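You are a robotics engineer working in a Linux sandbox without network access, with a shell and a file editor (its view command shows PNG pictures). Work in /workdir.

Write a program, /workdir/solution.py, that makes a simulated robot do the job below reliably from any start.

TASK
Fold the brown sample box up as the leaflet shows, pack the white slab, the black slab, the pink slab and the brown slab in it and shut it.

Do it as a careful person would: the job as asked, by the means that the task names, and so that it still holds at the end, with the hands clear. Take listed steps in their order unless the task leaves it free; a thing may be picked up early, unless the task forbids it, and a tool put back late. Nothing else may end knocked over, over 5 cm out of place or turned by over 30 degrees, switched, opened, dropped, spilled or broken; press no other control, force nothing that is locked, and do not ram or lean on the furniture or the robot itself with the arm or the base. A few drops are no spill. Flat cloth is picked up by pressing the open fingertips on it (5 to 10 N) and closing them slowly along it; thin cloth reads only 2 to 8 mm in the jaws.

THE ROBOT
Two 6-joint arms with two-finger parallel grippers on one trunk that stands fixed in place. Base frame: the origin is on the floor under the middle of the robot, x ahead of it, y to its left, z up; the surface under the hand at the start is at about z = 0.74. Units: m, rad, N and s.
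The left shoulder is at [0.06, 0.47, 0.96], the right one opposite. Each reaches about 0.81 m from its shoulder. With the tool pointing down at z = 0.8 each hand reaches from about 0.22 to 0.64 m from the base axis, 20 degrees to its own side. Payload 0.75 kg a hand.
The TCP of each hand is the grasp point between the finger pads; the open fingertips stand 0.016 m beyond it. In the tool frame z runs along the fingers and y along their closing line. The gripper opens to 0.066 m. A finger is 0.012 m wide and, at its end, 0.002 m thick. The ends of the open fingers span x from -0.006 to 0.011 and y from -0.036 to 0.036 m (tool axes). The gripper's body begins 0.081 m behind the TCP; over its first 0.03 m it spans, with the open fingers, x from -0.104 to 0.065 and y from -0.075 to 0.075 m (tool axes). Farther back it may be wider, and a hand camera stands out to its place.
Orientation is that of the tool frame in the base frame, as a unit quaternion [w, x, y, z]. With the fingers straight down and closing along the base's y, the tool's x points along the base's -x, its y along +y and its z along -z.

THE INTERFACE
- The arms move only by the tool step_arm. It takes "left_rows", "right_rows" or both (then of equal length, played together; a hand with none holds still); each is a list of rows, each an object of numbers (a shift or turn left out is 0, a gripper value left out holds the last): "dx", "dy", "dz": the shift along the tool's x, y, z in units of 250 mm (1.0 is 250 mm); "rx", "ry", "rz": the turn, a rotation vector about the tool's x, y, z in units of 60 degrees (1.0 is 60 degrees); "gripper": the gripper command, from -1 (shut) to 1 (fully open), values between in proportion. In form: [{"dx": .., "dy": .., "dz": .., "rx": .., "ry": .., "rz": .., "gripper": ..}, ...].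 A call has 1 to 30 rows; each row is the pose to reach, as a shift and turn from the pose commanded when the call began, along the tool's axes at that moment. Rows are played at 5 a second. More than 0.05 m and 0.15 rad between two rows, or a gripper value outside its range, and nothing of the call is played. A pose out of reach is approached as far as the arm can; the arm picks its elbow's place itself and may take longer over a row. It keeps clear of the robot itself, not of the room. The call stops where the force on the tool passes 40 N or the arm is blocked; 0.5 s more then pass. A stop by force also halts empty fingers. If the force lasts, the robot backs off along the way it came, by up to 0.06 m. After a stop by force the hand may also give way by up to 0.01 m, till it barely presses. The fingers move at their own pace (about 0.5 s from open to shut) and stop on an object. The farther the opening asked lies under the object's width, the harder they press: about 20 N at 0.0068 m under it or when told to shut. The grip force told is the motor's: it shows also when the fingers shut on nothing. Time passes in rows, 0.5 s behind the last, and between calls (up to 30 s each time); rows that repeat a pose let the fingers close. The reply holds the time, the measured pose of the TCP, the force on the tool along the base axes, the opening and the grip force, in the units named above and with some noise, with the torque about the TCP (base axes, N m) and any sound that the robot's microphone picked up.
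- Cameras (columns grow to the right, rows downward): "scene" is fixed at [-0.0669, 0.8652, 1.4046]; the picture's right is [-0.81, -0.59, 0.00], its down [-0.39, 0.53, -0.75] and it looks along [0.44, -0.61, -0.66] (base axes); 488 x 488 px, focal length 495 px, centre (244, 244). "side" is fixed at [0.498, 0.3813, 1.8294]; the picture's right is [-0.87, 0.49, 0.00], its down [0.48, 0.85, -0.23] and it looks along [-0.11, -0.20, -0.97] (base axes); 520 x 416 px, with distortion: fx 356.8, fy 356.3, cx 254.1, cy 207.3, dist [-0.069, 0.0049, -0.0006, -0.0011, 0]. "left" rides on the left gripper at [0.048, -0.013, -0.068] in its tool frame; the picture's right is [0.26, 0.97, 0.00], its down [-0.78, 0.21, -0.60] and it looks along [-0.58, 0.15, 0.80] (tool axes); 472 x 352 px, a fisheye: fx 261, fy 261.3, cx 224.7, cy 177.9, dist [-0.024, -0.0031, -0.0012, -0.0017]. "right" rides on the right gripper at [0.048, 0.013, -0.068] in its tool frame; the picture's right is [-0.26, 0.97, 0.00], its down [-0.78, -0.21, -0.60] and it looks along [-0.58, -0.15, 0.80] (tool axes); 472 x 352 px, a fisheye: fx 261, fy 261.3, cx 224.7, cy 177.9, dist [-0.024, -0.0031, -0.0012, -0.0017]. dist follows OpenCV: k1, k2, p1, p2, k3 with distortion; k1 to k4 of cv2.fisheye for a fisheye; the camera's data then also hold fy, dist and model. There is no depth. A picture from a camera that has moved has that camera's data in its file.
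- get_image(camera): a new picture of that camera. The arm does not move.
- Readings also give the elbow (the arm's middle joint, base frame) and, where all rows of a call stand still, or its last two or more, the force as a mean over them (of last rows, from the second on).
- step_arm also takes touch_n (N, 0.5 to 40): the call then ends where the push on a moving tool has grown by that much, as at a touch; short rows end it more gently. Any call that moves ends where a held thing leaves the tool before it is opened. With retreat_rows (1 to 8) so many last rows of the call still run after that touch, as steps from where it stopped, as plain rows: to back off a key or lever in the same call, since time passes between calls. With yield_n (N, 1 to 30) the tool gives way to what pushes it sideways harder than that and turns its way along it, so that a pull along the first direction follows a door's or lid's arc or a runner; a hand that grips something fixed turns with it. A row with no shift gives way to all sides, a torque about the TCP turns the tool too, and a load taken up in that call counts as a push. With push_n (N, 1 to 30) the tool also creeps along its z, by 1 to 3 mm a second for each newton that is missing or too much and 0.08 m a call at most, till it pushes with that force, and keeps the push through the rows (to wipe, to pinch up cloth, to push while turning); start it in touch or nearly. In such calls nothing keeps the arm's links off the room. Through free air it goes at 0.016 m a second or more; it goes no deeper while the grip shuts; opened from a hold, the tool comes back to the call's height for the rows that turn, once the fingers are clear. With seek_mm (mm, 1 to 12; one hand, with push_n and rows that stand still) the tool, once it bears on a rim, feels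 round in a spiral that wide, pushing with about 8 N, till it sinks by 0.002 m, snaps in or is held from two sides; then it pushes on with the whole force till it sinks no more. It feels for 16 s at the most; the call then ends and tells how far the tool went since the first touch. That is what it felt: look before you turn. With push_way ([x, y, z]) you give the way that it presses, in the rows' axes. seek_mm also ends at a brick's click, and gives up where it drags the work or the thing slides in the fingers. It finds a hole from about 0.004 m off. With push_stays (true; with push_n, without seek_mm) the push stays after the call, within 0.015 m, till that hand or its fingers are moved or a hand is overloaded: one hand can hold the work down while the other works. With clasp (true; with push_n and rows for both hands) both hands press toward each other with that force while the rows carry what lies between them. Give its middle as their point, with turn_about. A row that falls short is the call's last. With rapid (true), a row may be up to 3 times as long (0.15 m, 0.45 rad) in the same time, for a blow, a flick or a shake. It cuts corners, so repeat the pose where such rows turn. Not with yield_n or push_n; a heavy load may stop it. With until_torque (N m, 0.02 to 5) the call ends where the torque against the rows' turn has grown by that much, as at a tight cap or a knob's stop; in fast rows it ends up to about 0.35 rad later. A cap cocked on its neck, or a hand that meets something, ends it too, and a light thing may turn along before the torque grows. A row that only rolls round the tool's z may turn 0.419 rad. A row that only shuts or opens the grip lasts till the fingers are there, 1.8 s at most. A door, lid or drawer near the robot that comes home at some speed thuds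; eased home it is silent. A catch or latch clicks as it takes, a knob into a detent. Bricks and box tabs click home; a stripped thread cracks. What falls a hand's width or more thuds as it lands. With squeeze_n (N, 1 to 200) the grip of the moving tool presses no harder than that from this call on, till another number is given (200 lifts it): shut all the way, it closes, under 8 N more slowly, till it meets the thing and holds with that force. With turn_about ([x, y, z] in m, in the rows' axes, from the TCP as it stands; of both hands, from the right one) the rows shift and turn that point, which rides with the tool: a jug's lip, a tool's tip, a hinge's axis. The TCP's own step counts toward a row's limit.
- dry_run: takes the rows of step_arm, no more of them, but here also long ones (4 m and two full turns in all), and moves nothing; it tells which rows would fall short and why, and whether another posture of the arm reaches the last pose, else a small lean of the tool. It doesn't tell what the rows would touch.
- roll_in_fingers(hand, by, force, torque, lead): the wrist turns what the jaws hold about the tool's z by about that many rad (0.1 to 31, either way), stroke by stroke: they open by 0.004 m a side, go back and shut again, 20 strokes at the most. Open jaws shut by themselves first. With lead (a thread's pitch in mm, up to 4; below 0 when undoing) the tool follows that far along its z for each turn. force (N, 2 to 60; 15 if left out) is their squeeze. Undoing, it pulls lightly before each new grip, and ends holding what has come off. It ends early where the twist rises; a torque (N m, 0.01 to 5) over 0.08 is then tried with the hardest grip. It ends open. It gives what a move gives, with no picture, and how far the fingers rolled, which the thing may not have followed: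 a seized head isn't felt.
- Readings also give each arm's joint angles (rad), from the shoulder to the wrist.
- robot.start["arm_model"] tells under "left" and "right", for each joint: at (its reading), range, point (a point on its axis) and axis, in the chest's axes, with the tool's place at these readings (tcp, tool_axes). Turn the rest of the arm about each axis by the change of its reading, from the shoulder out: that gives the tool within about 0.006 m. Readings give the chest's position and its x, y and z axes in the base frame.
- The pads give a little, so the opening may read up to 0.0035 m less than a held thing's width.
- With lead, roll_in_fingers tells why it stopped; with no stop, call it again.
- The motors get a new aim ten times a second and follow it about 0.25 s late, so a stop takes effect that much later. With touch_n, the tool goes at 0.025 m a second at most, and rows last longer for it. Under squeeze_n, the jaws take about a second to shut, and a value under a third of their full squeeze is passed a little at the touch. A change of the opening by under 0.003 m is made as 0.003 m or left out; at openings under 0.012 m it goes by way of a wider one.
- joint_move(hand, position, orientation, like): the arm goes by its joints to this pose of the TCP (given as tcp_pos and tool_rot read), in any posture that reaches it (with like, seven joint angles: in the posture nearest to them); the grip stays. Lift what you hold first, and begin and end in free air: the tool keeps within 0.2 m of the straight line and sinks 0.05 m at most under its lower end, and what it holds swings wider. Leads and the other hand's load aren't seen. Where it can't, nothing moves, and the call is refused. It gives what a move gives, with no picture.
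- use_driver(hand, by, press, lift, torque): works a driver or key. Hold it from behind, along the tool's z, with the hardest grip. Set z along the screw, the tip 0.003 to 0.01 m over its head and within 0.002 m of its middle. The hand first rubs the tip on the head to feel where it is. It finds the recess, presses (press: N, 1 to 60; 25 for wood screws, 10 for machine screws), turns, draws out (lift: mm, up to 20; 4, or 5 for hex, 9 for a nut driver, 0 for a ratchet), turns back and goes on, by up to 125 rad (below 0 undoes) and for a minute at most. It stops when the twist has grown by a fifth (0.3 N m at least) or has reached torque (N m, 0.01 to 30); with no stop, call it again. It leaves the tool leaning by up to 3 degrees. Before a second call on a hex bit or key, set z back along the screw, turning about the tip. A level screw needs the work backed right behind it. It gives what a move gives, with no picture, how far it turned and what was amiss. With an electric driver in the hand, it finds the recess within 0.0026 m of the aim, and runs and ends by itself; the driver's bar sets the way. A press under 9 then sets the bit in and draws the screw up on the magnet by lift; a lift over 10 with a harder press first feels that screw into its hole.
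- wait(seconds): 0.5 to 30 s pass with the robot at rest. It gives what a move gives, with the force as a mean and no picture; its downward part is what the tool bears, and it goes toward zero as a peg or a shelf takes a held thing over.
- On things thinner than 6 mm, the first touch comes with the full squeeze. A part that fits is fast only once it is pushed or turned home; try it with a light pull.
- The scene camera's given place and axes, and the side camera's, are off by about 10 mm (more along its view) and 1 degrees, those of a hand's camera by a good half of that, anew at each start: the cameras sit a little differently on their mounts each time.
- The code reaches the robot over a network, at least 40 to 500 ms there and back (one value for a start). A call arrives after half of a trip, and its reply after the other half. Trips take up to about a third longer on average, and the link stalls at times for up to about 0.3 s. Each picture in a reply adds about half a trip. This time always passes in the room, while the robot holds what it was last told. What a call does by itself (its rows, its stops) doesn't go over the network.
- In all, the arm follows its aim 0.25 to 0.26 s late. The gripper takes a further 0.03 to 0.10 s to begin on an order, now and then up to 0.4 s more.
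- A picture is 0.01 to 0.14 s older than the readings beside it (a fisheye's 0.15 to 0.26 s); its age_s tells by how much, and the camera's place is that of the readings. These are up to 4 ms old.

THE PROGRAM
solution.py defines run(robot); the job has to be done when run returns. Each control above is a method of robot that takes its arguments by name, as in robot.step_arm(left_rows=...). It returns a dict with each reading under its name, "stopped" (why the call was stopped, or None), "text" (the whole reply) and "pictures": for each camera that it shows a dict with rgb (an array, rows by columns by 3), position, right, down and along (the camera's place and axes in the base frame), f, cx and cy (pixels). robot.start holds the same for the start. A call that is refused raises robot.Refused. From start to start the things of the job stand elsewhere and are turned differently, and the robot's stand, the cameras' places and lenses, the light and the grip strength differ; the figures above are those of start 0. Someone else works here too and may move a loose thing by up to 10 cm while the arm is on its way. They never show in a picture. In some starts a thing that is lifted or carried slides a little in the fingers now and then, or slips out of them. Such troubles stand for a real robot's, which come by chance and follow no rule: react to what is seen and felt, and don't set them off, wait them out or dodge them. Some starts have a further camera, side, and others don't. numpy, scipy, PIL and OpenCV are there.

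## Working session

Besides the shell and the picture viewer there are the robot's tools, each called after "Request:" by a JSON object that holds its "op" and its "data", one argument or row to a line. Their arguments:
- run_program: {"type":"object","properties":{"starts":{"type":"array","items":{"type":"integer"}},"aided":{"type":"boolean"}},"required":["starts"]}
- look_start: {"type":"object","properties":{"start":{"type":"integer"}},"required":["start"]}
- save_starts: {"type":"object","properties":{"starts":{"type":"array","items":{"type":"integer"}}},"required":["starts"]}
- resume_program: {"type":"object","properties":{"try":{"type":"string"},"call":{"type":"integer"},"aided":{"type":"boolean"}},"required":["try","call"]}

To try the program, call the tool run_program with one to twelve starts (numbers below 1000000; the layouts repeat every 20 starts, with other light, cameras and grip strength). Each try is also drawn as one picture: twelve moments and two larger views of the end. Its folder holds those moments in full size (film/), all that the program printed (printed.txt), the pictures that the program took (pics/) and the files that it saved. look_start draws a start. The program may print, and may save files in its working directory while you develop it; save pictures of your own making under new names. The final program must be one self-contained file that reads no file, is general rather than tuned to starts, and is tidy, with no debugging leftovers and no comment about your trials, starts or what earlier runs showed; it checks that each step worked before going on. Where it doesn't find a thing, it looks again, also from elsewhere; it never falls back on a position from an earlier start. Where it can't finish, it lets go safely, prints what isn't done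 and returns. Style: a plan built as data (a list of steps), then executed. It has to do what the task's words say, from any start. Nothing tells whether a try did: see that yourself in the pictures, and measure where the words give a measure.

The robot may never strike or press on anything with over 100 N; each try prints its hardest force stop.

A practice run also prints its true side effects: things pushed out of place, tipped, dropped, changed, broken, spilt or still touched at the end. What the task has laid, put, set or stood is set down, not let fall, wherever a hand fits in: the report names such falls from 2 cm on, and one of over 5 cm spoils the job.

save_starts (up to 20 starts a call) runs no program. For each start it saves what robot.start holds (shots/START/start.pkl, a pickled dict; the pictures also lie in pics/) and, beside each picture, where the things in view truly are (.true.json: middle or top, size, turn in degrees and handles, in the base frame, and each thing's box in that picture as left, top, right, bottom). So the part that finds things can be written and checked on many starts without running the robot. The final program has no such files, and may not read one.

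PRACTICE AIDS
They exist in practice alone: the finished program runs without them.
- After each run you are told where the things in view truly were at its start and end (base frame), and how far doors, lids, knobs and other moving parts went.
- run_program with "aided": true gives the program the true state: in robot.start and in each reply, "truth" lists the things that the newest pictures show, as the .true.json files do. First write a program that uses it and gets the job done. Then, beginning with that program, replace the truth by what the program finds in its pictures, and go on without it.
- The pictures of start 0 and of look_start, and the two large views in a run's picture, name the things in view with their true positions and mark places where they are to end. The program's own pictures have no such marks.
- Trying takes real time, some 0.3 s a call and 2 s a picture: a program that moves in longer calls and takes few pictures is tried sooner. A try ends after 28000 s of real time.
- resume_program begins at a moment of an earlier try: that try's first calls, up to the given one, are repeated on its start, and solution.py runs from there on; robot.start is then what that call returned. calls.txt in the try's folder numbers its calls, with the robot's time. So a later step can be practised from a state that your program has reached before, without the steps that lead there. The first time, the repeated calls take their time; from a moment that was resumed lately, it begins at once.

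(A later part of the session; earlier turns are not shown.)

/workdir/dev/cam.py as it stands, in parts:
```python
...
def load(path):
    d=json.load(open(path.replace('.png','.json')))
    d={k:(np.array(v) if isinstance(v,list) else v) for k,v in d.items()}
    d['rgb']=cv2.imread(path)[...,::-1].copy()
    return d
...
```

```bash
cd /workdir/dev && cat vision.py
```

```text
# ---------------------------------------------------------------- the blank

TABLE, CARD = 0.740, 0.003


def both(half):
    return half + [(-x, y) for x, y in half[::-1]]


def build_panels():
    """name: (parent, a point of its crease, the way out from the crease, outline), all in the flat blank."""
    panels = {
        "base": (None, (0, 0), (0, 1), both([(.0915, -.0965), (.0915, .0965)])),
        "front": ("base", (0, -.0965), (0, -1), both([(.0915, -.148), (.0915, -.0965)])),
        "rim": ("front", (0, -.148), (0, -1), both([(.088, -.155), (.088, -.148)])),
        "inner": ("rim", (0, -.155), (0, -1), both([(.085, -.2035), (.0865, -.155)])),
        "back": ("base", (0, .0965), (0, 1), both([(.088, .0965), (.088, .147)])),
        "lid": ("back", (0, .147), (0, 1), both([(.0868, .147), (.0868, .3295)])),
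        "flap": ("lid", (0, .3295), (0, 1), both([(.082, .3295), (.070, .373)])),
    }
    for mark, s in (("+", 1), ("-", -1)):
        def mine(outline, t=1):
            return [(s * x, t * y) for x, y in outline][::s * t]
        panels["side" + mark] = ("base", (s * .0915, 0), (s, 0),
                                 mine([(.0915, -.0933), (.1418, -.0933), (.1418, .0933), (.0915, .0933)]))
        for name, t in (("front ear", -1), ("back ear", 1)):
            panels[name + mark] = ("side" + mark, (s * .117, t * .0933), (0, t),
                                   mine([(.095, .0933), (.140, .0933), (.140, .135), (.130, .152), (.095, .152)], t))
        panels["wing" + mark] = ("lid", (s * .0868, .24), (s, 0),
                                 mine([(.0868, .153), (.106, .162), (.120, .178), (.130, .200), (.130, .3075),
                                       (.0868, .3245)]))
    return panels


PANELS = build_panels()
NAMES = list(PANELS)
CREASES = NAMES[1:]


def flat(xy):
    return np.array([xy[0], xy[1], 0.0])


def fold(place, angles):
    """For each panel (R, t) that takes a point of the flat blank's middle plane to where it is now."""
    frames = {"base": (Rz(place[2]), np.array([place[0], place[1], TABLE + CARD / 2]))}
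    for name in CREASES:
        parent, point, out, _ = PANELS[name]
        turn = Rx(angles[name] * out[1]) if out[1] else Ry(-angles[name] * out[0])
        R, t = frames[parent]
        frames[name] = (R @ turn, t + R @ (flat(point) - turn @ flat(point)))
    return frames


def edge_marks(spacing=0.007):
    """Points along all cuts and creases: place, direction, panel, and whether it is on a crease."""
    def on_crease(name, a, b):
        _, point, out, _ = PANELS[name]
        return all(abs(np.dot(np.subtract(c, point), out)) < 1e-4 for c in (a, b))

    marks = []
    for index, (name, (parent, _, _, outline)) in enumerate(PANELS.items()):
        for a, b in zip(outline, outline[1:] + outline[:1]):
            if any(PANELS[child][0] == name and on_crease(child, a, b) for child in CREASES):
                continue
            count = int(math.dist(a, b) / spacing)
            for i in range(count):
                marks.append((flat(a) + (flat(b) - flat(a)) * (i + 0.5) / count, unit(flat(b) - flat(a)), index,
                              parent is not None and on_crease(name, a, b)))
    return [np.array(column) for column in zip(*marks)]


MARK, MARK_ALONG, MARK_PANEL, MARK_CREASE = edge_marks()


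def carry(frames, points, directions=False):
    R, t = (np.array(part)[MARK_PANEL] for part in zip(*(frames[name] for name in NAMES)))
    return np.einsum("nij,nj->ni", R, points) + (0 if directions else t)


def first_hit(frames, eye, points):
    """How far along the way from the eye to each point (1 at the point) a panel comes first."""
    nearest = np.full(len(points), np.inf)
    for name, (R, t) in frames.items():
        start, way = (eye - t) @ R, (points - eye) @ R
        share = -start[2] / np.where(np.abs(way[:, 2]) < 1e-9, 1e-9, way[:, 2])
        spot = start[:2] + way[:, :2] * share[:, None]
        corners = np.array(PANELS[name][3])
        side, off = np.roll(corners, -1, 0) - corners, spot[:, None] - corners
        inside = np.all(side[:, 0] * off[..., 1] - side[:, 1] * off[..., 0] >= 0, axis=1) & (share > 0)
        nearest = np.where(inside, np.minimum(nearest, share), nearest)
    return nearest


# ---------------------------------------------------------------- pictures

def sample(image, uv):
    flat_uv = uv.reshape(len(uv), -1, 2).astype(np.float32)
    return cv2.remap(image, flat_uv[..., 0], flat_uv[..., 1], cv2.INTER_LINEAR).reshape(uv.shape[:-1])


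def normals(along, outward):
    n = np.stack([along[:, 1], -along[:, 0]], 1) / (np.linalg.norm(along, axis=1)[:, None] + 1e-9)
    return n * np.where(np.sum(n * outward, 1) < 0, -1, 1)[:, None]


class View:
    """A picture with its lens, the joint readings of its arm, and the features that tell card from wood."""

    def __init__(self, name, picture, joints=None):
        self.name, self.lens, self.joints = name, picture, joints
        u, _, vt = np.linalg.svd(np.array([picture["right"], picture["down"], picture["along"]], float).T)
        self.told = (np.array(picture["position"], float), u @ vt)
        self.wobble = np.zeros(6)
        self.rgb = cv2.GaussianBlur(picture["rgb"].astype(np.float32), (0, 0), 0.7)
        self.log = np.log(self.rgb + 4)
        self.red = self.log @ np.float32([1, -1.3, 0.3])
        self.light = self.log.mean(2)
        warmth = cv2.GaussianBlur(self.log[..., 0] - self.log[..., 2], (0, 0), 1)
        self.warm = (warmth > 0.45 * np.percentile(warmth, 75)).astype(np.float32)

    def pixels(self, q):
        """Where points given in the camera's own axes show."""
        lens, (x, y, z) = self.lens, np.moveaxis(q, -1, 0)
        if lens.get("model") == "fisheye":
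            r = np.hypot(x, y) + 1e-12
            angle = np.arctan2(r, z)
            gain = angle * np.polyval(np.r_[1, lens["dist"][:4]][::-1], np.minimum(angle, 1.3) ** 2) / r
            u, v = x * gain, y * gain
        else:
            u, v = x / np.maximum(z, 0.01), y / np.maximum(z, 0.01)
            if lens.get("dist") is not None:
                k1, k2, p1, p2, k3 = lens["dist"]
                r2 = np.minimum(u * u + v * v, 2)
                gain = 1 + r2 * (k1 + r2 * (k2 + r2 * k3))
                u, v = (u * gain + 2 * p1 * u * v + p2 * (r2 + 2 * u * u),
                        v * gain + p1 * (r2 + 2 * v * v) + 2 * p2 * u * v)
        return np.stack([lens["f"] * u + lens["cx"], lens.get("fy", lens["f"]) * v + lens["cy"]], -1)

    def project(self, camera, points):
        return self.pixels((points - camera[0]) @ camera[1])


def finger_outline():
    """Points, directions and outward ways of the open fingers' outline, in the tool's axes."""
    rows = []
    for s in (-1, 1):
        rows += [([x, s * .033, TIP], [1, 0, 0], [0, -s, 0]) for x in (.0003, .0027, .0052)]
        for d in np.arange(.003, .036, .003):
            rows.append(([-.0021 - .31 * d, s * (.033 + .07 * d), TIP - d], [-.31, s * .07, -1], [-1, -s, 0]))
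            rows.append(([.0076 + .235 * d, s * (.0356 + .325 * d), TIP - d], [.235, s * .325, -1], [1, 0, 0]))
    return [np.array(column, float) for column in zip(*rows)]


def find_mount(view, told):
    """The hand camera's place in the tool's axes, from the open fingers in its picture, and how well it fits."""
    points, along, outward = finger_outline()
    image, (place, axes) = view.rgb[..., 0].copy(), told
    uv = view.project(told, points)
    n = normals(view.project(told, points + along * .001) - uv, view.project(told, points + outward * .001) - uv)
    steps = np.arange(-.0165, .0166, .0015)
    shifts = np.array(np.meshgrid(steps, steps, steps * 1.3)).reshape(3, -1).T
    uv = view.project(told, points[None] - shifts[:, None])
    place = place + shifts[np.clip(sample(image, uv + 3 * n) - sample(image, uv - 3 * n), -20, 40).sum(1).argmax()]
    for reach in (5, 3, 2):
        uv, d = view.project((place, axes), points), np.arange(-reach - 4, reach + 4.1, .25)
        rise = gaussian_filter1d(sample(image, uv[:, None] + d[:, None] * n[:, None]), 3, axis=1, order=1)[:, 16:-16]
        found, weight = uv + d[16:-16][rise.argmax(1)][:, None] * n, np.clip(rise.max(1) / 2 - .3, 0, 1)
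        fit = least_squares(lambda t: np.sum((view.project((t, axes), points) - found) * n, 1) * weight, place,
                            loss="soft_l1", f_scale=0.5, x_scale=0.01)
        place = fit.x
    return place, float(np.mean(weight * (np.abs(fit.fun) < 1)))


ARM_SPREAD = np.array([.035, .015, .015, .045, .035, .04, .008, .008, .005])
LENS_SPREAD = np.array([.015] * 3 + [.015] * 3)
WOBBLE = {True: np.array([.0012] * 3 + [.006] * 3), False: np.array([.0005] * 3 + [.0005] * 3)}


class World:
    """What is known: the errors of arms and fixed cameras, the box's place, and the angle of each crease."""

    def __init__(self):
        self.x = {"box": np.zeros(3), "left": np.zeros(9), "right": np.zeros(9), "scene": np.zeros(6),
                  "side": np.zeros(6), **{name: np.zeros(1) for name in CREASES}}
        self.mount = {}

    def frames(self, x=None):
        x = x or self.x
        return fold(x["box"], {name: float(x[name][0]) for name in CREASES})

    def camera(self, view, x=None, wobble=None):
        error = (x or self.x)[view.name]
        if view.name in HANDS:
            p, R = fk(view.name, view.joints + error[:6])
            t, R = p + error[6:] + R @ self.mount[view.name][0], R @ self.mount[view.name][1]
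        else:
            t, R = view.told[0] + error[:3], rot(error[3:]) @ view.told[1]
        wobble = view.wobble if wobble is None else wobble
        return t + wobble[:3], rot(wobble[3:]) @ R

    def edges(self, view, x=None):
        """The model's edges as the view should show them: points in the blank, pixels, and their kind."""
        frames, camera = self.frames(x), self.camera(view, x)
        middle, along = carry(frames, MARK), carry(frames, MARK_ALONG, True)
        face = carry(frames, np.tile(EZ, (len(MARK), 1)), True)
        out, sight = np.cross(along, face), middle - camera[0]
        far = np.linalg.norm(sight, axis=1)
        across = np.cross(along, sight)
        across *= (np.sign(np.sum(across * out, 1)) / np.linalg.norm(across, axis=1))[:, None]
        lift = np.where(MARK_CREASE, -np.sign(np.sum(face * sight, 1)), np.sign(np.sum(face * across, 1)))
        points = middle + face * (lift * CARD / 2)[:, None]
        seen = first_hit(frames, camera[0], middle) * far > far - 0.005
        beyond, before = (first_hit(frames, camera[0], points + s * across * 0.005) for s in (1, -1))
        free = np.isinf(beyond) != np.isinf(before)
        across = np.where((free & np.isinf(before))[:, None], -across, across)
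        bent = np.array([0] + [abs((x or self.x)[name][0]) for name in CREASES])[MARK_PANEL] > 0.35
        kind = np.where(free, OUTLINE, np.where(MARK_CREASE & ~bent, CREASE, STEP))
        slit = ~free & ~MARK_CREASE & (np.abs(np.minimum(beyond, 9) - np.minimum(before, 8)) * far < 0.012)
        uv = view.project(camera, points)
        run = view.project(camera, points + along * .003) - view.project(camera, points - along * .003)
        n = normals(run, view.project(camera, points + across * .002) - uv)
        inside = np.all((uv > 3) & (uv < np.array(view.red.shape[::-1]) - 4), axis=1)
        return SimpleNamespace(use=seen & ~slit & inside, local=MARK + EZ * (lift * CARD / 2)[:, None], points=points,
                               across=across, uv=uv, run=run, n=n, kind=kind)

    @staticmethod
    def responses(view, edges, reach):
        """How much each place across each edge looks like that edge."""
        d = np.arange(-reach - 4, reach + 4.1, 0.5)
        line = edges.uv[:, None] + d[:, None] * edges.n[:, None]
        run = edges.run * np.maximum(1, 4 / (np.linalg.norm(edges.run, axis=1) + 1e-6))[:, None]

        def profile(image):
            return sum(sample(image, line + a * run[:, None]) for a in (-.6, -.3, 0, .3, .6)) / 5

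        light, kind = profile(view.light), edges.kind[:, None]
        outline = -gaussian_filter1d(profile(view.red), 3, axis=1, order=1) / 0.0035
        crease = gaussian_filter1d(light, 3, axis=1, order=2) / 0.003
        step = np.abs(gaussian_filter1d(light, 2.5, axis=1, order=1)) / 0.015
        answer = np.where(kind == OUTLINE, outline, np.where(kind == CREASE, crease, step))
        clear = minimum_filter1d(profile(view.warm), 15, axis=1) > 0.95
        return d[8:-8], (answer * clear * edges.use[:, None])[:, 8:-8], clear[:, 8:-8]

    def match(self, view, reach):
        edges = self.edges(view)
        d, answer, clear = self.responses(view, edges, reach)
        best = np.argmax(np.minimum(answer, 1.5 + 0.1 * answer) * np.exp(-0.5 * (d / reach) ** 2), 1)
        edges.weight = np.clip(answer[np.arange(len(best)), best] - 0.3, 0, 1) * (
            (edges.kind == OUTLINE) | (reach <= 6))
        edges.found, edges.clear = edges.uv + d[best][:, None] * edges.n, clear[:, len(d) // 2] & edges.use
        return edges

    def misses(self, view, edges, x=None, wobble=None):
        uv = view.project(self.camera(view, x, wobble), carry(self.frames(x), edges.local))
        return np.sum((uv - edges.found) * edges.n, 1)

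    def fit(self, views, priors, reaches=(12, 8, 5, 3, 2)):
        """Fits the named unknowns (name: (mean, spread)) to the edges; returns the share of edges that agree."""
        slots = [(name, i) for name in priors for i in range(len(self.x[name]))]
        mean = np.concatenate([np.broadcast_to(m, len(self.x[name])) for name, (m, _) in priors.items()])
        firm = np.concatenate([np.broadcast_to(s, len(self.x[name])) for name, (_, s) in priors.items()]) ** -2.0
        for reach in reaches:
            matches = [self.match(view, reach) for view in views]
            for _ in range(2):
                size = len(slots) + 6 * len(views)
                H, g = np.zeros((size, size)), np.zeros(size)
                for k, (view, edges) in enumerate(zip(views, matches)):
                    miss = self.misses(view, edges)
                    J = np.zeros((len(miss), size))
                    for j, (name, i) in enumerate(slots):
                        if name == view.name or name == "box" or name in CREASES:
                            x = dict(self.x, **{name: self.x[name] + 1e-5 * np.eye(len(self.x[name]))[i]})
                            J[:, j] = (self.misses(view, edges, x) - miss) / 1e-5
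                    for i in range(6):
                        J[:, len(slots) + 6 * k + i] = (self.misses(
                            view, edges, wobble=view.wobble + 1e-5 * np.eye(6)[i]) - miss) / 1e-5
                    weight = edges.weight / (1 + (miss / max(1, reach / 3)) ** 2) / max(1, reach / 4)
                    H += J.T @ (J * weight[:, None])
                    g += J.T @ (weight * miss)
                hold = np.concatenate([firm] + [WOBBLE[view.name in HANDS] ** -2.0 for view in views])
                off = np.concatenate([np.concatenate([self.x[name] for name in priors]) - mean]
                                     + [view.wobble for view in views])
                move = -np.linalg.solve(H + np.diag(hold), g + hold * off)
                for j, (name, i) in enumerate(slots):
                    self.x[name] = self.x[name] + move[j] * np.eye(len(self.x[name]))[i]
                for k, view in enumerate(views):
                    view.wobble = view.wobble + move[len(slots) + 6 * k:][:6]
        good = sum(np.sum((e.weight > 0.2) & (np.abs(self.misses(v, e)) < 1.5)) for v, e in zip(views, matches))
        return good / max(30, sum(np.sum(e.clear) for e in matches))

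    def sweep(self, views, places, width=0.008):
        """How well the box's outline, as it is folded now, fits each of the places (x, y, turn)."""
        total, here = np.zeros(len(places)), self.x["box"]
        for view in views:
            edges, camera = self.edges(view), self.camera(view)
            pick = np.flatnonzero((edges.kind == OUTLINE) & (edges.use | (view.name not in HANDS)))[::2]
            if not len(pick):
                continue
            blur = width * view.lens["f"] / np.linalg.norm(camera[0] - [here[0], here[1], TABLE]) / 2
            warm = cv2.GaussianBlur(view.warm, (0, 0), blur)
            red = cv2.GaussianBlur(view.red * view.warm, (0, 0), blur) / (warm + 1e-3)
            pairs = np.concatenate([edges.points[pick] + s * width * edges.across[pick] for s in (-1, 1)])
            pairs = pairs - flat(here)
            for turn in np.unique(places[:, 2]):
                rows = np.flatnonzero(places[:, 2] == turn)
                uv = view.project(camera, (pairs @ Rz(turn - here[2]).T)[None] + (places[rows] * [1, 1, 0])[:, None])
                (a, b), (wa, wb) = np.split(sample(red, uv), 2, 1), np.split(sample(warm, uv) > 0.7, 2, 1)
                total[rows] += np.sum(np.clip((a - b) / 0.03, -1, 1) * wa * wb - 0.1 * ~wa, 1)
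        return total

    def search(self, views, middle, span, turn_span, step=0.008, turn_step=0.05):
        shifts = np.arange(-span, span + 1e-6, step)
        places = middle + np.array(np.meshgrid(shifts, shifts, np.arange(-turn_span, turn_span + 1e-6, turn_step))
                                   ).reshape(3, -1).T
        self.x["box"] = np.array(middle, float)
        scores = self.sweep(views, places, step)
        self.x["box"] = places[scores.argmax()]
        return scores.max()


OUTLINE, CREASE, STEP = range(3)
```

```bash
cd /workdir/dev && cat explib.py prim.py exp_g.py; cat m.py lg.py b.sh
```

```text
import pickle
DOWN = np.diag([-1.0, 1.0, -1.0])
D2R = math.pi / 180
np.set_printoptions(linewidth=200, suppress=True, precision=1)
SHORT = {'left side': 'S-', 'right side': 'S+', 'left front ear': 'FE-', 'right front ear': 'FE+', 'left back ear': 'BE-', 'right back ear': 'BE+',
         'front wall': 'FW', 'wall top': 'WT', 'inner wall': 'IW', 'back wall': 'BW', 'lid': 'LID', 'lid flap': 'FLAP', 'left lid wing': 'W-', 'right lid wing': 'W+'}
TRUE = {'left side': 'side-', 'right side': 'side+', 'left front ear': 'front ear-', 'right front ear': 'front ear+', 'left back ear': 'back ear-', 'right back ear': 'back ear+',
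         'front wall': 'front', 'wall top': 'rim', 'inner wall': 'inner', 'back wall': 'back', 'lid': 'lid', 'lid flap': 'flap', 'left lid wing': 'wing-', 'right lid wing': 'wing+'}
def tstate(reply):
    T = {t['name']: t for t in reply.get('truth', [])}
    b = T.get('brown sample box')
    s = '' if b is None else 'box %d,%d,%d y%d t%d ' % (*(np.array(b['centre']) * 1000).round(), b['yaw'], b['tilt'])
    return s + ' '.join('%s=%d' % (v, T['brown sample box ' + k]['now']) for k, v in SHORT.items() if 'brown sample box ' + k in T and T['brown sample box ' + k]['now'] != 0)
def tplace(reply):
    b = [t for t in reply['truth'] if t['name'] == 'brown sample box'][0]
    return np.array([b['centre'][0], b['centre'][1], b['yaw'] * D2R])
def at(tip, R, gap, finger=0, push=NONE):
    return Pose(np.asarray(tip, float) - R @ np.array([TIP_X, finger * gap / 2, TIP]), R, gap, np.asarray(push, float))

class Lab:
    def __init__(self, robot):
        self.robot, self.w = robot, World()
        self.B = Body(robot, self.w); self.L = self.B.arms['left']; self.Rt = self.B.arms['right']
        self.truth = {}; self.log = []; self.saved = []
        self.note(robot.start)
    def note(self, r):
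        self.truth.update({t['name']: t for t in r.get('truth', [])})
    def go(self, path, hand='left', tag=None, **kw):
        s = self.B.play(hand, path, **kw); self.note(self.B.reply)
        a = self.B.arms[hand]; r = self.B.reply
        self.log.append((hand, tag, ik(hand, *a.command, a.q), a.q.copy(), np.r_[r[hand + '_wrist_force'], r[hand + '_torque']], a.side.copy(), a.bias.copy()))
        pickle.dump(self.log, open('log.pkl', 'wb'))
        if s: print(s[-130:])
        if tag or s: self.say(tag or 'stop', hand)
        return s
    def say(self, tag, hand='left'):
        a = self.B.arms[hand]; Rb = Rz(self.w.x['box'][2])
        print('%-8s e%s r%s F%s g%.1f/%.0f | %s' % (tag, (Rb.T @ (a.now.p - a.aim.p) * 1000).round().astype(int), (Rb.T @ rotvec(a.now.R @ a.aim.R.T) / D2R).round(1), (Rb.T @ a.force).round().astype(int), a.gap * 1000,
              self.B.reply[hand + '_grasp_force'], tstate({'truth': list(self.truth.values())})), re.findall(r'(?i)sound.*|heard.*|click.*', self.B.reply['text'])[:1] or '')
    def shot(self, name='left'):
        r = self.robot.get_image(camera=name); self.note(r)
        return View(name, r['pictures'][name], self.B.arms[name].q.copy() if name in HANDS else None)
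    def P(self, X, Y, Z=0.0):
        b = self.w.x['box']; return np.array([b[0], b[1], TABLE]) + Rz(b[2]) @ np.array([X, Y, Z])
    def D(self, X, Y, Z=0.0):
        return Rz(self.w.x['box'][2]) @ np.array([X, Y, Z], float)
    def calibrate(self):
        w, L = self.w, self.L
        v = View('scene', self.robot.start['pictures']['scene'])
        w.search([v], np.array([.39, .24, .1]), .2, .8, .01, .06)
        w.fit([v], {'box': (w.x['box'], [.05, .05, .1]), 'scene': (0, LENS_SPREAD)}, (6, 4, 3, 2))
        views, ms = [], []
        for X, Y, Z, yaw, lean in ((0, 0, .16, 0, (0, 0)), (0, -.08, .10, -1.2, (.35, 0)), (-.04, .08, .10, -1.9, (-.3, .2)), (0, .2, .10, -.6, (-.3, -.3)), (.02, 0, .09, .6, (0, -.4)), (-.06, -.03, .09, -.3, (.2, .3))):
            R = rot([lean[0], lean[1], 0]) @ Rz(yaw) @ DOWN
            self.go([Pose(self.P(X, Y, Z), R, OPEN)], step=0.035)
            v = self.shot(); p, R = pose_of(self.B.reply, 'left'); told = (R.T @ (v.told[0] - p), R.T @ v.told[1])
            ms.append(find_mount(v, told)[0]); views.append(v)
        w.mount['left'] = (np.median(ms, 0), told[1])
        w.search(views[:3], w.x['box'], .05, .15, .005, .03)
        q = w.fit(views, {'box': (w.x['box'].copy(), [.05, .05, .1]), 'left': (0, ARM_SPREAD)}, (24, 16, 12, 8, 5, 3, 2))
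        print('calib q%.2f' % q, w.x['left'] * 1000, (w.x['box'] - tplace(self.robot.start)) * [1000, 1000, 57])
        self.views = views
        self.t0 = tplace({'truth': list(self.truth.values())}), w.x['box'].copy()
    def relocate(self):
        """box from truth, in the left arm's gauge; creases from truth"""
        t = tplace({'truth': list(self.truth.values())}); t0, b0 = self.t0
        self.w.x['box'] = b0 + Rz(b0[2] - t0[2]) @ (t - t0)
        for k, n in TRUE.items():
            if 'brown sample box ' + k in self.truth: self.w.x[n] = np.array([self.truth['brown sample box ' + k]['now'] * D2R])
    def orient(self, p, y, z=-EZ, hand='left'):
        best = None
        for s in (1, -1):
            R = np.array([np.cross(s * y, z), s * y, z]).T
            q = ik(hand, p, R)
            if q is not None and (best is None or abs(q[5]) < best[0]): best = (abs(q[5]), s, R)
        return best[1:]
    def above(self, pose, back=0.03, z=0.88, hand='left'):
        """up, over by joints, down to `back` before the pose along the tool"""
        a = self.B.arms[hand].aim
        if a.p[2] < z - .005: self.go([a._replace(p=np.r_[a.p[:2], z], push=NONE)], hand)
        pre = pose._replace(p=pose.p - pose.R[:, 2] * back, push=NONE)
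        self.go([pre._replace(p=np.r_[pre.p[:2], max(pre.p[2], z)])], hand, by_joints=True)
        self.B.arms[hand].fix = (np.eye(3), NONE)
        self.go([pre, pre], hand); self.B.trim(hand)
    def hover(self, target, height=0.009, see=True, **kw):
        """comes to just above target() so that no joint turns back on the rest of the way"""
        L = self.L; pose = target()
        self.above(pose._replace(p=pose.p + EZ * .04), 0)
        q = L.solve(pose, L.aim_q)
        d = L.solve(pose._replace(p=pose.p + EZ * height), q) - q
        d = np.where(d < 0, -1, 1) * np.maximum(np.abs(d), [.006, .006, .006, .004, .006, .004])
        self.go([L.pose_at(q + d * k, pose.gap) for k in (3, 2)]); self.B.trim('left')
        self.go([L.pose_at(q + d, pose.gap)] * 2); self.B.trim('left', 1.0); L.aim_q = L.q.copy()
        if see: self.see(**kw)
    def leave(self, gap, back=0.04, hand='left', tag=None):
        a = self.B.arms[hand].aim._replace(gap=gap, push=NONE)
        self.go([a, a, a._replace(p=a.p - a.R[:, 2] * back)], hand, squeeze_n=200, tag=tag)
    def see(self, spread=(.003, .003, .02), creases={}, reaches=(8, 5, 3, 2), tag='see', search=None):
        w = self.w; v = self.shot(); before = {k: x.copy() for k, x in w.x.items()}
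        if search: w.search([v], w.x['box'], *search)
        q = w.fit([v], {'box': (w.x['box'].copy(), spread), **{k: (w.x[k].copy(), s) for k, s in creases.items()}}, reaches)
        c = w.camera(v, wobble=np.zeros(6))[0]; M = rot(v.wobble[3:])
        self.L.fix = (M, c + v.wobble[:3] - M @ c)
        mine = {k: x.copy() for k, x in w.x.items()}; self.relocate(); true = dict(w.x); w.x.update(mine)
        print('%s q%.2f moved%s err%s wob%s%s' % (tag, q, (mine['box'] - before['box']) * [1000, 1000, 57], (mine['box'] - true['box']) * [1000, 1000, 57], v.wobble[:3] * 1000, v.wobble[3:] / D2R),
              ' '.join('%s %.0f/%.0f' % (k, mine[k][0] / D2R, true[k][0] / D2R) for k in creases))
        self.saved.append((tag, v.lens, v.joints, before, mine, true, dict(w.mount)))
        pickle.dump(self.saved, open('views.pkl', 'wb'))
        return q
    def look(self, X=0, Y=0, Z=.16, yaw=0):
        self.above(Pose(self.P(X, Y, Z), Rz(self.w.x['box'][2] + yaw) @ DOWN, OPEN), 0)
        v = self.shot(); self.say('look'); before = {k: x.copy() for k, x in self.w.x.items()}; self.relocate()
        self.saved.append(('look', v.lens, v.joints, before, None, {k: x.copy() for k, x in self.w.x.items()}, dict(self.w.mount)))
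        pickle.dump(self.saved, open('views.pkl', 'wb'))
    def drag(self, goal, press=4):
        self.relocate()
        R = Rz(self.w.x['box'][2]) @ DOWN; F = -EZ * press
        c = self.P(0, 0.03, CARD)
        self.above(at(c, R, OPEN), 0.01)
        self.go([at(c, R, OPEN), at(c, R, OPEN, 0, F)], step=0.005)
        self.w.x['box'] = np.array(goal, float)
        self.go([at(self.P(0, .03, CARD), Rz(goal[2]) @ DOWN, OPEN, 0, F)], step=0.012, turn=0.06, tag='drag')
        self.leave(OPEN)
def swung(pose, point, axis, angle, **kw):
    M = rot(axis * angle)
    return pose._replace(p=point + M @ (pose.p - point), R=M @ pose.R, **kw)
def arc(pose, point, axis, a0, a1, shift=NONE, **kw):
    n = max(1, math.ceil(abs(a1 - a0) / 0.09))
    return [swung(pose, point, axis, a0 + (a1 - a0) * i / n, **kw)._replace() if shift is NONE else
            (lambda q: q._replace(p=q.p + shift * i / n))(swung(pose, point, axis, a0 + (a1 - a0) * i / n, **kw)) for i in range(1, n + 1)]

def earpinch(lab, sx, roll=40, sq=12, lean=0):
    g = 0.054
    def spot():
        out = lab.D(sx, 0); c = lab.P(sx * (0.0932 + g / 2), 0.122, 0.005 * abs(math.sin(lean)))
        return at(c, lab.orient(c, out, unit(lab.D(0, -math.sin(lean), -math.cos(lean))))[1], g)
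    lab.hover(spot)
    P = spot(); F = -EZ * 6; out = lab.D(sx, 0); s = np.sign(P.R[:, 1] @ out)
    lab.go([P, P._replace(push=F)], step=0.004, tag='seat')
    lab.go([P._replace(push=F, gap=0)] * 2, squeeze_n=sq, tag='close')
    if lab.L.gap < .04: lab.leave(0.03); return False
    h = lab.P(sx * .0915, .122, .0015)
    lab.go(arc(P._replace(gap=0), h, np.cross(out, EZ), 0, roll * D2R, EZ * .006), tag='roll')
    a = lab.L.aim; ok = lab.L.gap > .04
    if ok: lab.go([a._replace(gap=.05, p=a.p + a.R[:, 1] * s * .003)] * 2, squeeze_n=200)
    lab.leave(0.05 if ok else .01, tag='off'); return ok

def straddle(lab, hinge, out0, width, press=12, sq=7, tilt0=2.6, roll=17, m=0.009, turn=0.05, pushn=True):
    def spot():
        out = lab.D(*out0); h = lab.P(*hinge, CARD); s, R0 = lab.orient(h, out)
        return at(h - out * m, rot(-np.cross(out, EZ) * tilt0 * D2R) @ R0, OPEN, -s)
    lab.hover(spot)
    P = spot(); out = lab.D(*out0); ax = np.cross(out, EZ); s = np.sign(P.R[:, 1] @ out); F = -EZ * press
    inner = lab.P(*hinge, CARD) - out * m
    lab.go([P, P._replace(push=F)], step=0.004, tag='seat')
    lab.go([P._replace(push=F, gap=0)] * 2, squeeze_n=sq, tag='close')
    g = lab.L.gap
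    if g < width: lab.leave(0.03); return False
    pivot = inner + out * (OPEN - g) / 2
    if pushn:
        lab.go(arc(P._replace(gap=0, push=F), pivot, ax, 0, roll * D2R), turn=turn, push_n=press, push_way=(P.R.T @ -EZ).tolist(), tag='roll'); lab.L.lost = True
    else:
        lab.go(arc(P._replace(gap=0, push=F), pivot, ax, 0, roll * D2R), turn=turn, tag='roll')
    a = lab.L.aim; ok = lab.L.gap > width - .003
    lab.go([a._replace(p=a.p + EZ * .012, push=NONE)], step=.006)
    lab.leave(0.03, tag='off'); return ok

def sidepinch(lab, sx, Y=0.0, e=60, end=108, shift=NONE):
    lab.relocate()
    th = lab.w.x['side' + '+-'[sx < 0]][0]
    out = lab.D(sx, 0); ax = np.cross(out, EZ); h = lab.P(sx * .0915, Y, .0015)
    a = rot(ax * e * D2R) @ out; n = np.cross(a, ax)
    s, R = lab.orient(h + a * .03, n, -a)
    edge = 0.05 * math.sin(e * D2R - th)
    g = abs(edge) + 0.02
    P0 = at(h + a * .026 + n * edge / 2, R, g); P1 = at(h + a * .026, R, 0)
    lab.above(P0, 0.035)
    lab.go([P0], step=0.01)
    lab.go([P1._replace(gap=0.006), P1, P1], step=0.004, squeeze_n=15, tag='pinch')
    lab.go(arc(P1, h, ax, 0, (end - e) * D2R, shift), tag='fold')
    lab.leave(0.03, tag='off')

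def earfold(lab, sx, sy, press=4, end=108):
    lab.relocate()
    name = ('back ear' if sy > 0 else 'front ear') + '+-'[sx < 0]
    R, t = lab.w.frames()[name]; Rs, ts = lab.w.frames()['side' + '+-'[sx < 0]]
    h = R @ flat((sx * .117, sy * .0933)) + t; ax = Rs[:, 0] * sy
    tip = R @ flat((sx * .115, sy * .128)) + t
    z = -sx * R[:, 0]
    best = None
    for s in (1, -1):
        Rh = np.array([np.cross(s * R[:, 2], z), s * R[:, 2], z]).T
        qs = [ik('left', p.p, p.R) for p in [at(tip, Rh, 0)] + arc(at(tip, Rh, 0), h, ax, 0, end * D2R - lab.w.x[name][0])]
        if all(q is not None for q in qs):
            cost = max(abs(q[5]) for q in qs)
            if best is None or cost < best[0]: best = cost, Rh
    P = at(tip, best[1], 0); F = -EZ * press
    lab.above(P._replace(gap=.025), 0.035)
    lab.go([P._replace(gap=.025)], step=0.01)
    lab.go([P, P, P._replace(push=F)], squeeze_n=15, tag=name)
    lab.go(arc(P, h, ax, 0, end * D2R - lab.w.x[name][0], push=F), tag='fold')
    lab.leave(0.02, tag='off')

def run(robot):
    lab = Lab(robot); lab.calibrate()
    lab.drag([.425, .28, 0]); lab.look()
    for sq in (15, 10, 7, 5):
        earpinch(lab, -1, roll=17, sq=sq); lab.shot(); lab.relocate()
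    earpinch(lab, -1, roll=45, sq=15); lab.look()
    if lab.w.x['side-'][0] < .2: return
    sidepinch(lab, -1, e=68, shift=np.array([-.06, 0, 0])); lab.look()
    earpinch(lab, 1, lean=.3, roll=45, sq=15); lab.look()
    if lab.w.x['side+'][0] < .2: return
    sidepinch(lab, 1, e=68, Y=.02, shift=np.array([.03, 0, 0])); lab.look()
    earfold(lab, 1, -1); lab.look()
    earfold(lab, -1, -1, press=0); lab.look()
import sys,glob,cv2,numpy as np,os
# usage: m.py run pattern [cols] [scale]
run=sys.argv[1]
if not os.path.isdir(run): run=sorted(glob.glob('/workdir/runs/*'+run+'*'))[-1]
fs=[]
for pat in sys.argv[2].split(','):
    fs+=sorted(glob.glob(f'{run}/pics/{pat}.png')) if not pat.startswith('film') else sorted(glob.glob(f'{run}/{pat}.png'))
cols=int(sys.argv[3]) if len(sys.argv)>3 else 3
W=int(sys.argv[4]) if len(sys.argv)>4 else 472
H=int(W*0.78)
ims=[]
for f in fs:
    im=cv2.imread(f); k=min(W/im.shape[1],H/im.shape[0]); im=cv2.resize(im,None,fx=k,fy=k,interpolation=cv2.INTER_CUBIC if k>1 else cv2.INTER_AREA)
    im=(255*(im/255.)**0.8).astype(np.uint8)
    c=np.zeros((H,W,3),np.uint8); c[:im.shape[0],:im.shape[1]]=im[:H,:W]
    cv2.putText(c,os.path.basename(f)[:-4],(3,14),0,0.5,(0,255,255),1); ims.append(c)
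while len(ims)%cols: ims.append(np.zeros((H,W,3),np.uint8))
cv2.imwrite('/workdir/pics/tmp.png',np.vstack([np.hstack(ims[i:i+cols]) for i in range(0,len(ims),cols)]))
print(len(fs))
from all import *
import pickle,sys,glob
np.set_printoptions(linewidth=200,suppress=True,precision=2)
log=pickle.load(open(sorted(glob.glob('../runs/*'+sys.argv[1]+'*/log.pkl'))[-1],'rb'))
for hand,tag,qc,q,w,side,bias in log[int(sys.argv[2]):]:
    print(tag,qc,q,((qc-q)*1000).round(),jacobian(hand,q).T@w)
cd /workdir/dev; cat $(for n in $(cat parts.txt); do echo $n.py; done) $@ > ../solution.py; python3 -m py_compile ../solution.py
```

View /workdir/start0/pics/000_scene.png

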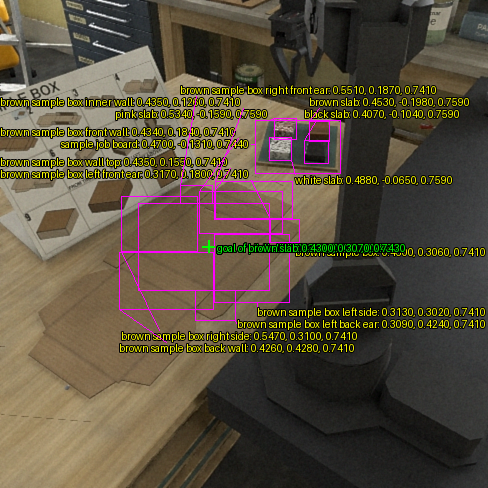

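```bash
cd /workdir && ls pics shots/11 shots/11/pics runs/016_start11 | head -80; python3 - <<'E'
import json
t=json.load(open('/workdir/shots/11/pics/'+sorted(f for f in __import__('os').listdir('/workdir/shots/11/pics') if 'scene' in f and 'true' in f)[0]))
for x in (t if isinstance(t,list) else t.get('things',t)): print(x)
E
```

```text
pics:
all_scene.png
all_side.png
leaf.png
s0_left.png
s0_right.png
s0_scene.png
s0_side.png
tmp.png

runs/016_start11:
calls.txt
film
film.png
log.pkl
pics
printed.txt
solution.py
views.pkl

shots/11:
pics
start.pkl

shots/11/pics:
000_left.json
000_left.png
000_left.true.json
000_right.json
000_right.png
000_right.true.json
000_scene.json
000_scene.png
000_scene.true.json
000_side.json
000_side.png
000_side.true.json
{'name': 'brown sample box', 'centre': [0.375, 0.269, 0.741], 'size': [0.183, 0.193, 0.003], 'yaw': 1.0, 'tilt': 0, 'foot_top_z': [0.74, 0.743], 'box': [211, 207, 337, 290]}
{'name': 'white slab', 'centre': [0.456, -0.212, 0.759], 'size': [0.05, 0.07, 0.02], 'yaw': 10.0, 'tilt': 0, 'foot_top_z': [0.749, 0.769], 'box': [320, 112, 347, 134]}
{'name': 'brown sample box inside', 'top': [0.375, 0.271, 0.743], 'size': [0.156, 0.156], 'yaw': 1.0}
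{'name': 'black slab', 'centre': [0.545, -0.199, 0.759], 'size': [0.05, 0.07, 0.02], 'yaw': 5.0, 'tilt': 0, 'foot_top_z': [0.749, 0.769], 'box': [285, 106, 313, 128]}
{'name': 'pink slab', 'centre': [0.441, -0.108, 0.759], 'size': [0.05, 0.07, 0.02], 'yaw': 7.0, 'tilt': 0, 'foot_top_z': [0.749, 0.769], 'box': [308, 131, 337, 156]}
{'name': 'brown slab', 'centre': [0.53, -0.095, 0.759], 'size': [0.05, 0.07, 0.02], 'yaw': 12.0, 'tilt': 0, 'foot_top_z': [0.749, 0.769], 'box': [272, 124, 300, 148]}
{'name': 'sample job board', 'centre': [0.493, -0.154, 0.744], 'size': [0.2, 0.22, 0.009], 'yaw': 8.0, 'tilt': 0, 'foot_top_z': [0.74, 0.749], 'box': [257, 107, 360, 166]}
{'name': 'brown sample box inner wall', 'centre': [0.379, 0.09, 0.741], 'handles': [[0.38, 0.072, 0.741]], 'moves': 'turns', 'axis': [-1.0, -0.03, 0.0], 'pivot': [0.379, 0.115, 0.741], 'now': 0.0, 'shut_open': [90.0, 0.0], 'box': [269, 182, 352, 216]}
{'name': 'brown sample box front wall', 'centre': [0.378, 0.147, 0.741], 'moves': 'turns', 'axis': [-1.0, -0.03, 0.0], 'pivot': [0.377, 0.173, 0.741], 'now': -0.0, 'shut_open': [90.0, 0.0], 'box': [256, 194, 346, 232]}
{'name': 'brown sample box left side', 'centre': [0.257, 0.266, 0.741], 'moves': 'turns', 'axis': [-0.03, 1.0, 0.0], 'pivot': [0.283, 0.267, 0.741], 'now': 0.0, 'shut_open': [90.0, 0.0], 'box': [299, 233, 360, 299]}
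{'name': 'brown sample box wall top', 'centre': [0.378, 0.118, 0.741], 'moves': 'turns', 'axis': [-1.0, -0.03, 0.0], 'pivot': [0.378, 0.122, 0.741], 'now': -0.0, 'shut_open': [90.0, 0.0], 'box': [268, 193, 346, 218]}
{'name': 'brown sample box left front ear', 'centre': [0.261, 0.144, 0.741], 'handles': [[0.272, 0.121, 0.741]], 'moves': 'turns', 'axis': [-1.0, -0.03, 0.0], 'pivot': [0.259, 0.173, 0.741], 'now': -0.0, 'shut_open': [90.0, 0.0], 'box': [338, 217, 366, 240]}
{'name': 'brown sample box right side', 'centre': [0.492, 0.272, 0.741], 'moves': 'turns', 'axis': [0.03, -1.0, 0.0], 'pivot': [0.466, 0.271, 0.741], 'now': 0.0, 'shut_open': [90.0, 0.0], 'box': [189, 201, 255, 259]}
{'name': 'brown sample box right front ear', 'centre': [0.495, 0.15, 0.741], 'handles': [[0.491, 0.127, 0.741]], 'moves': 'turns', 'axis': [-1.0, -0.03, 0.0], 'pivot': [0.495, 0.179, 0.741], 'now': -0.0, 'shut_open': [90.0, 0.0], 'box': [235, 188, 266, 207]}
{'name': 'brown sample box back wall', 'centre': [0.371, 0.391, 0.741], 'moves': 'turns', 'axis': [1.0, 0.03, 0.0], 'pivot': [0.372, 0.366, 0.741], 'now': -0.0, 'shut_open': [90.0, 0.0], 'box': [197, 259, 298, 308]}
{'name': 'brown sample box left back ear', 'centre': [0.255, 0.388, 0.741], 'handles': [[0.264, 0.41, 0.741]], 'moves': 'turns', 'axis': [1.0, 0.03, 0.0], 'pivot': [0.255, 0.359, 0.741], 'now': 0.0, 'shut_open': [90.0, 0.0], 'box': [287, 289, 324, 317]}
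```

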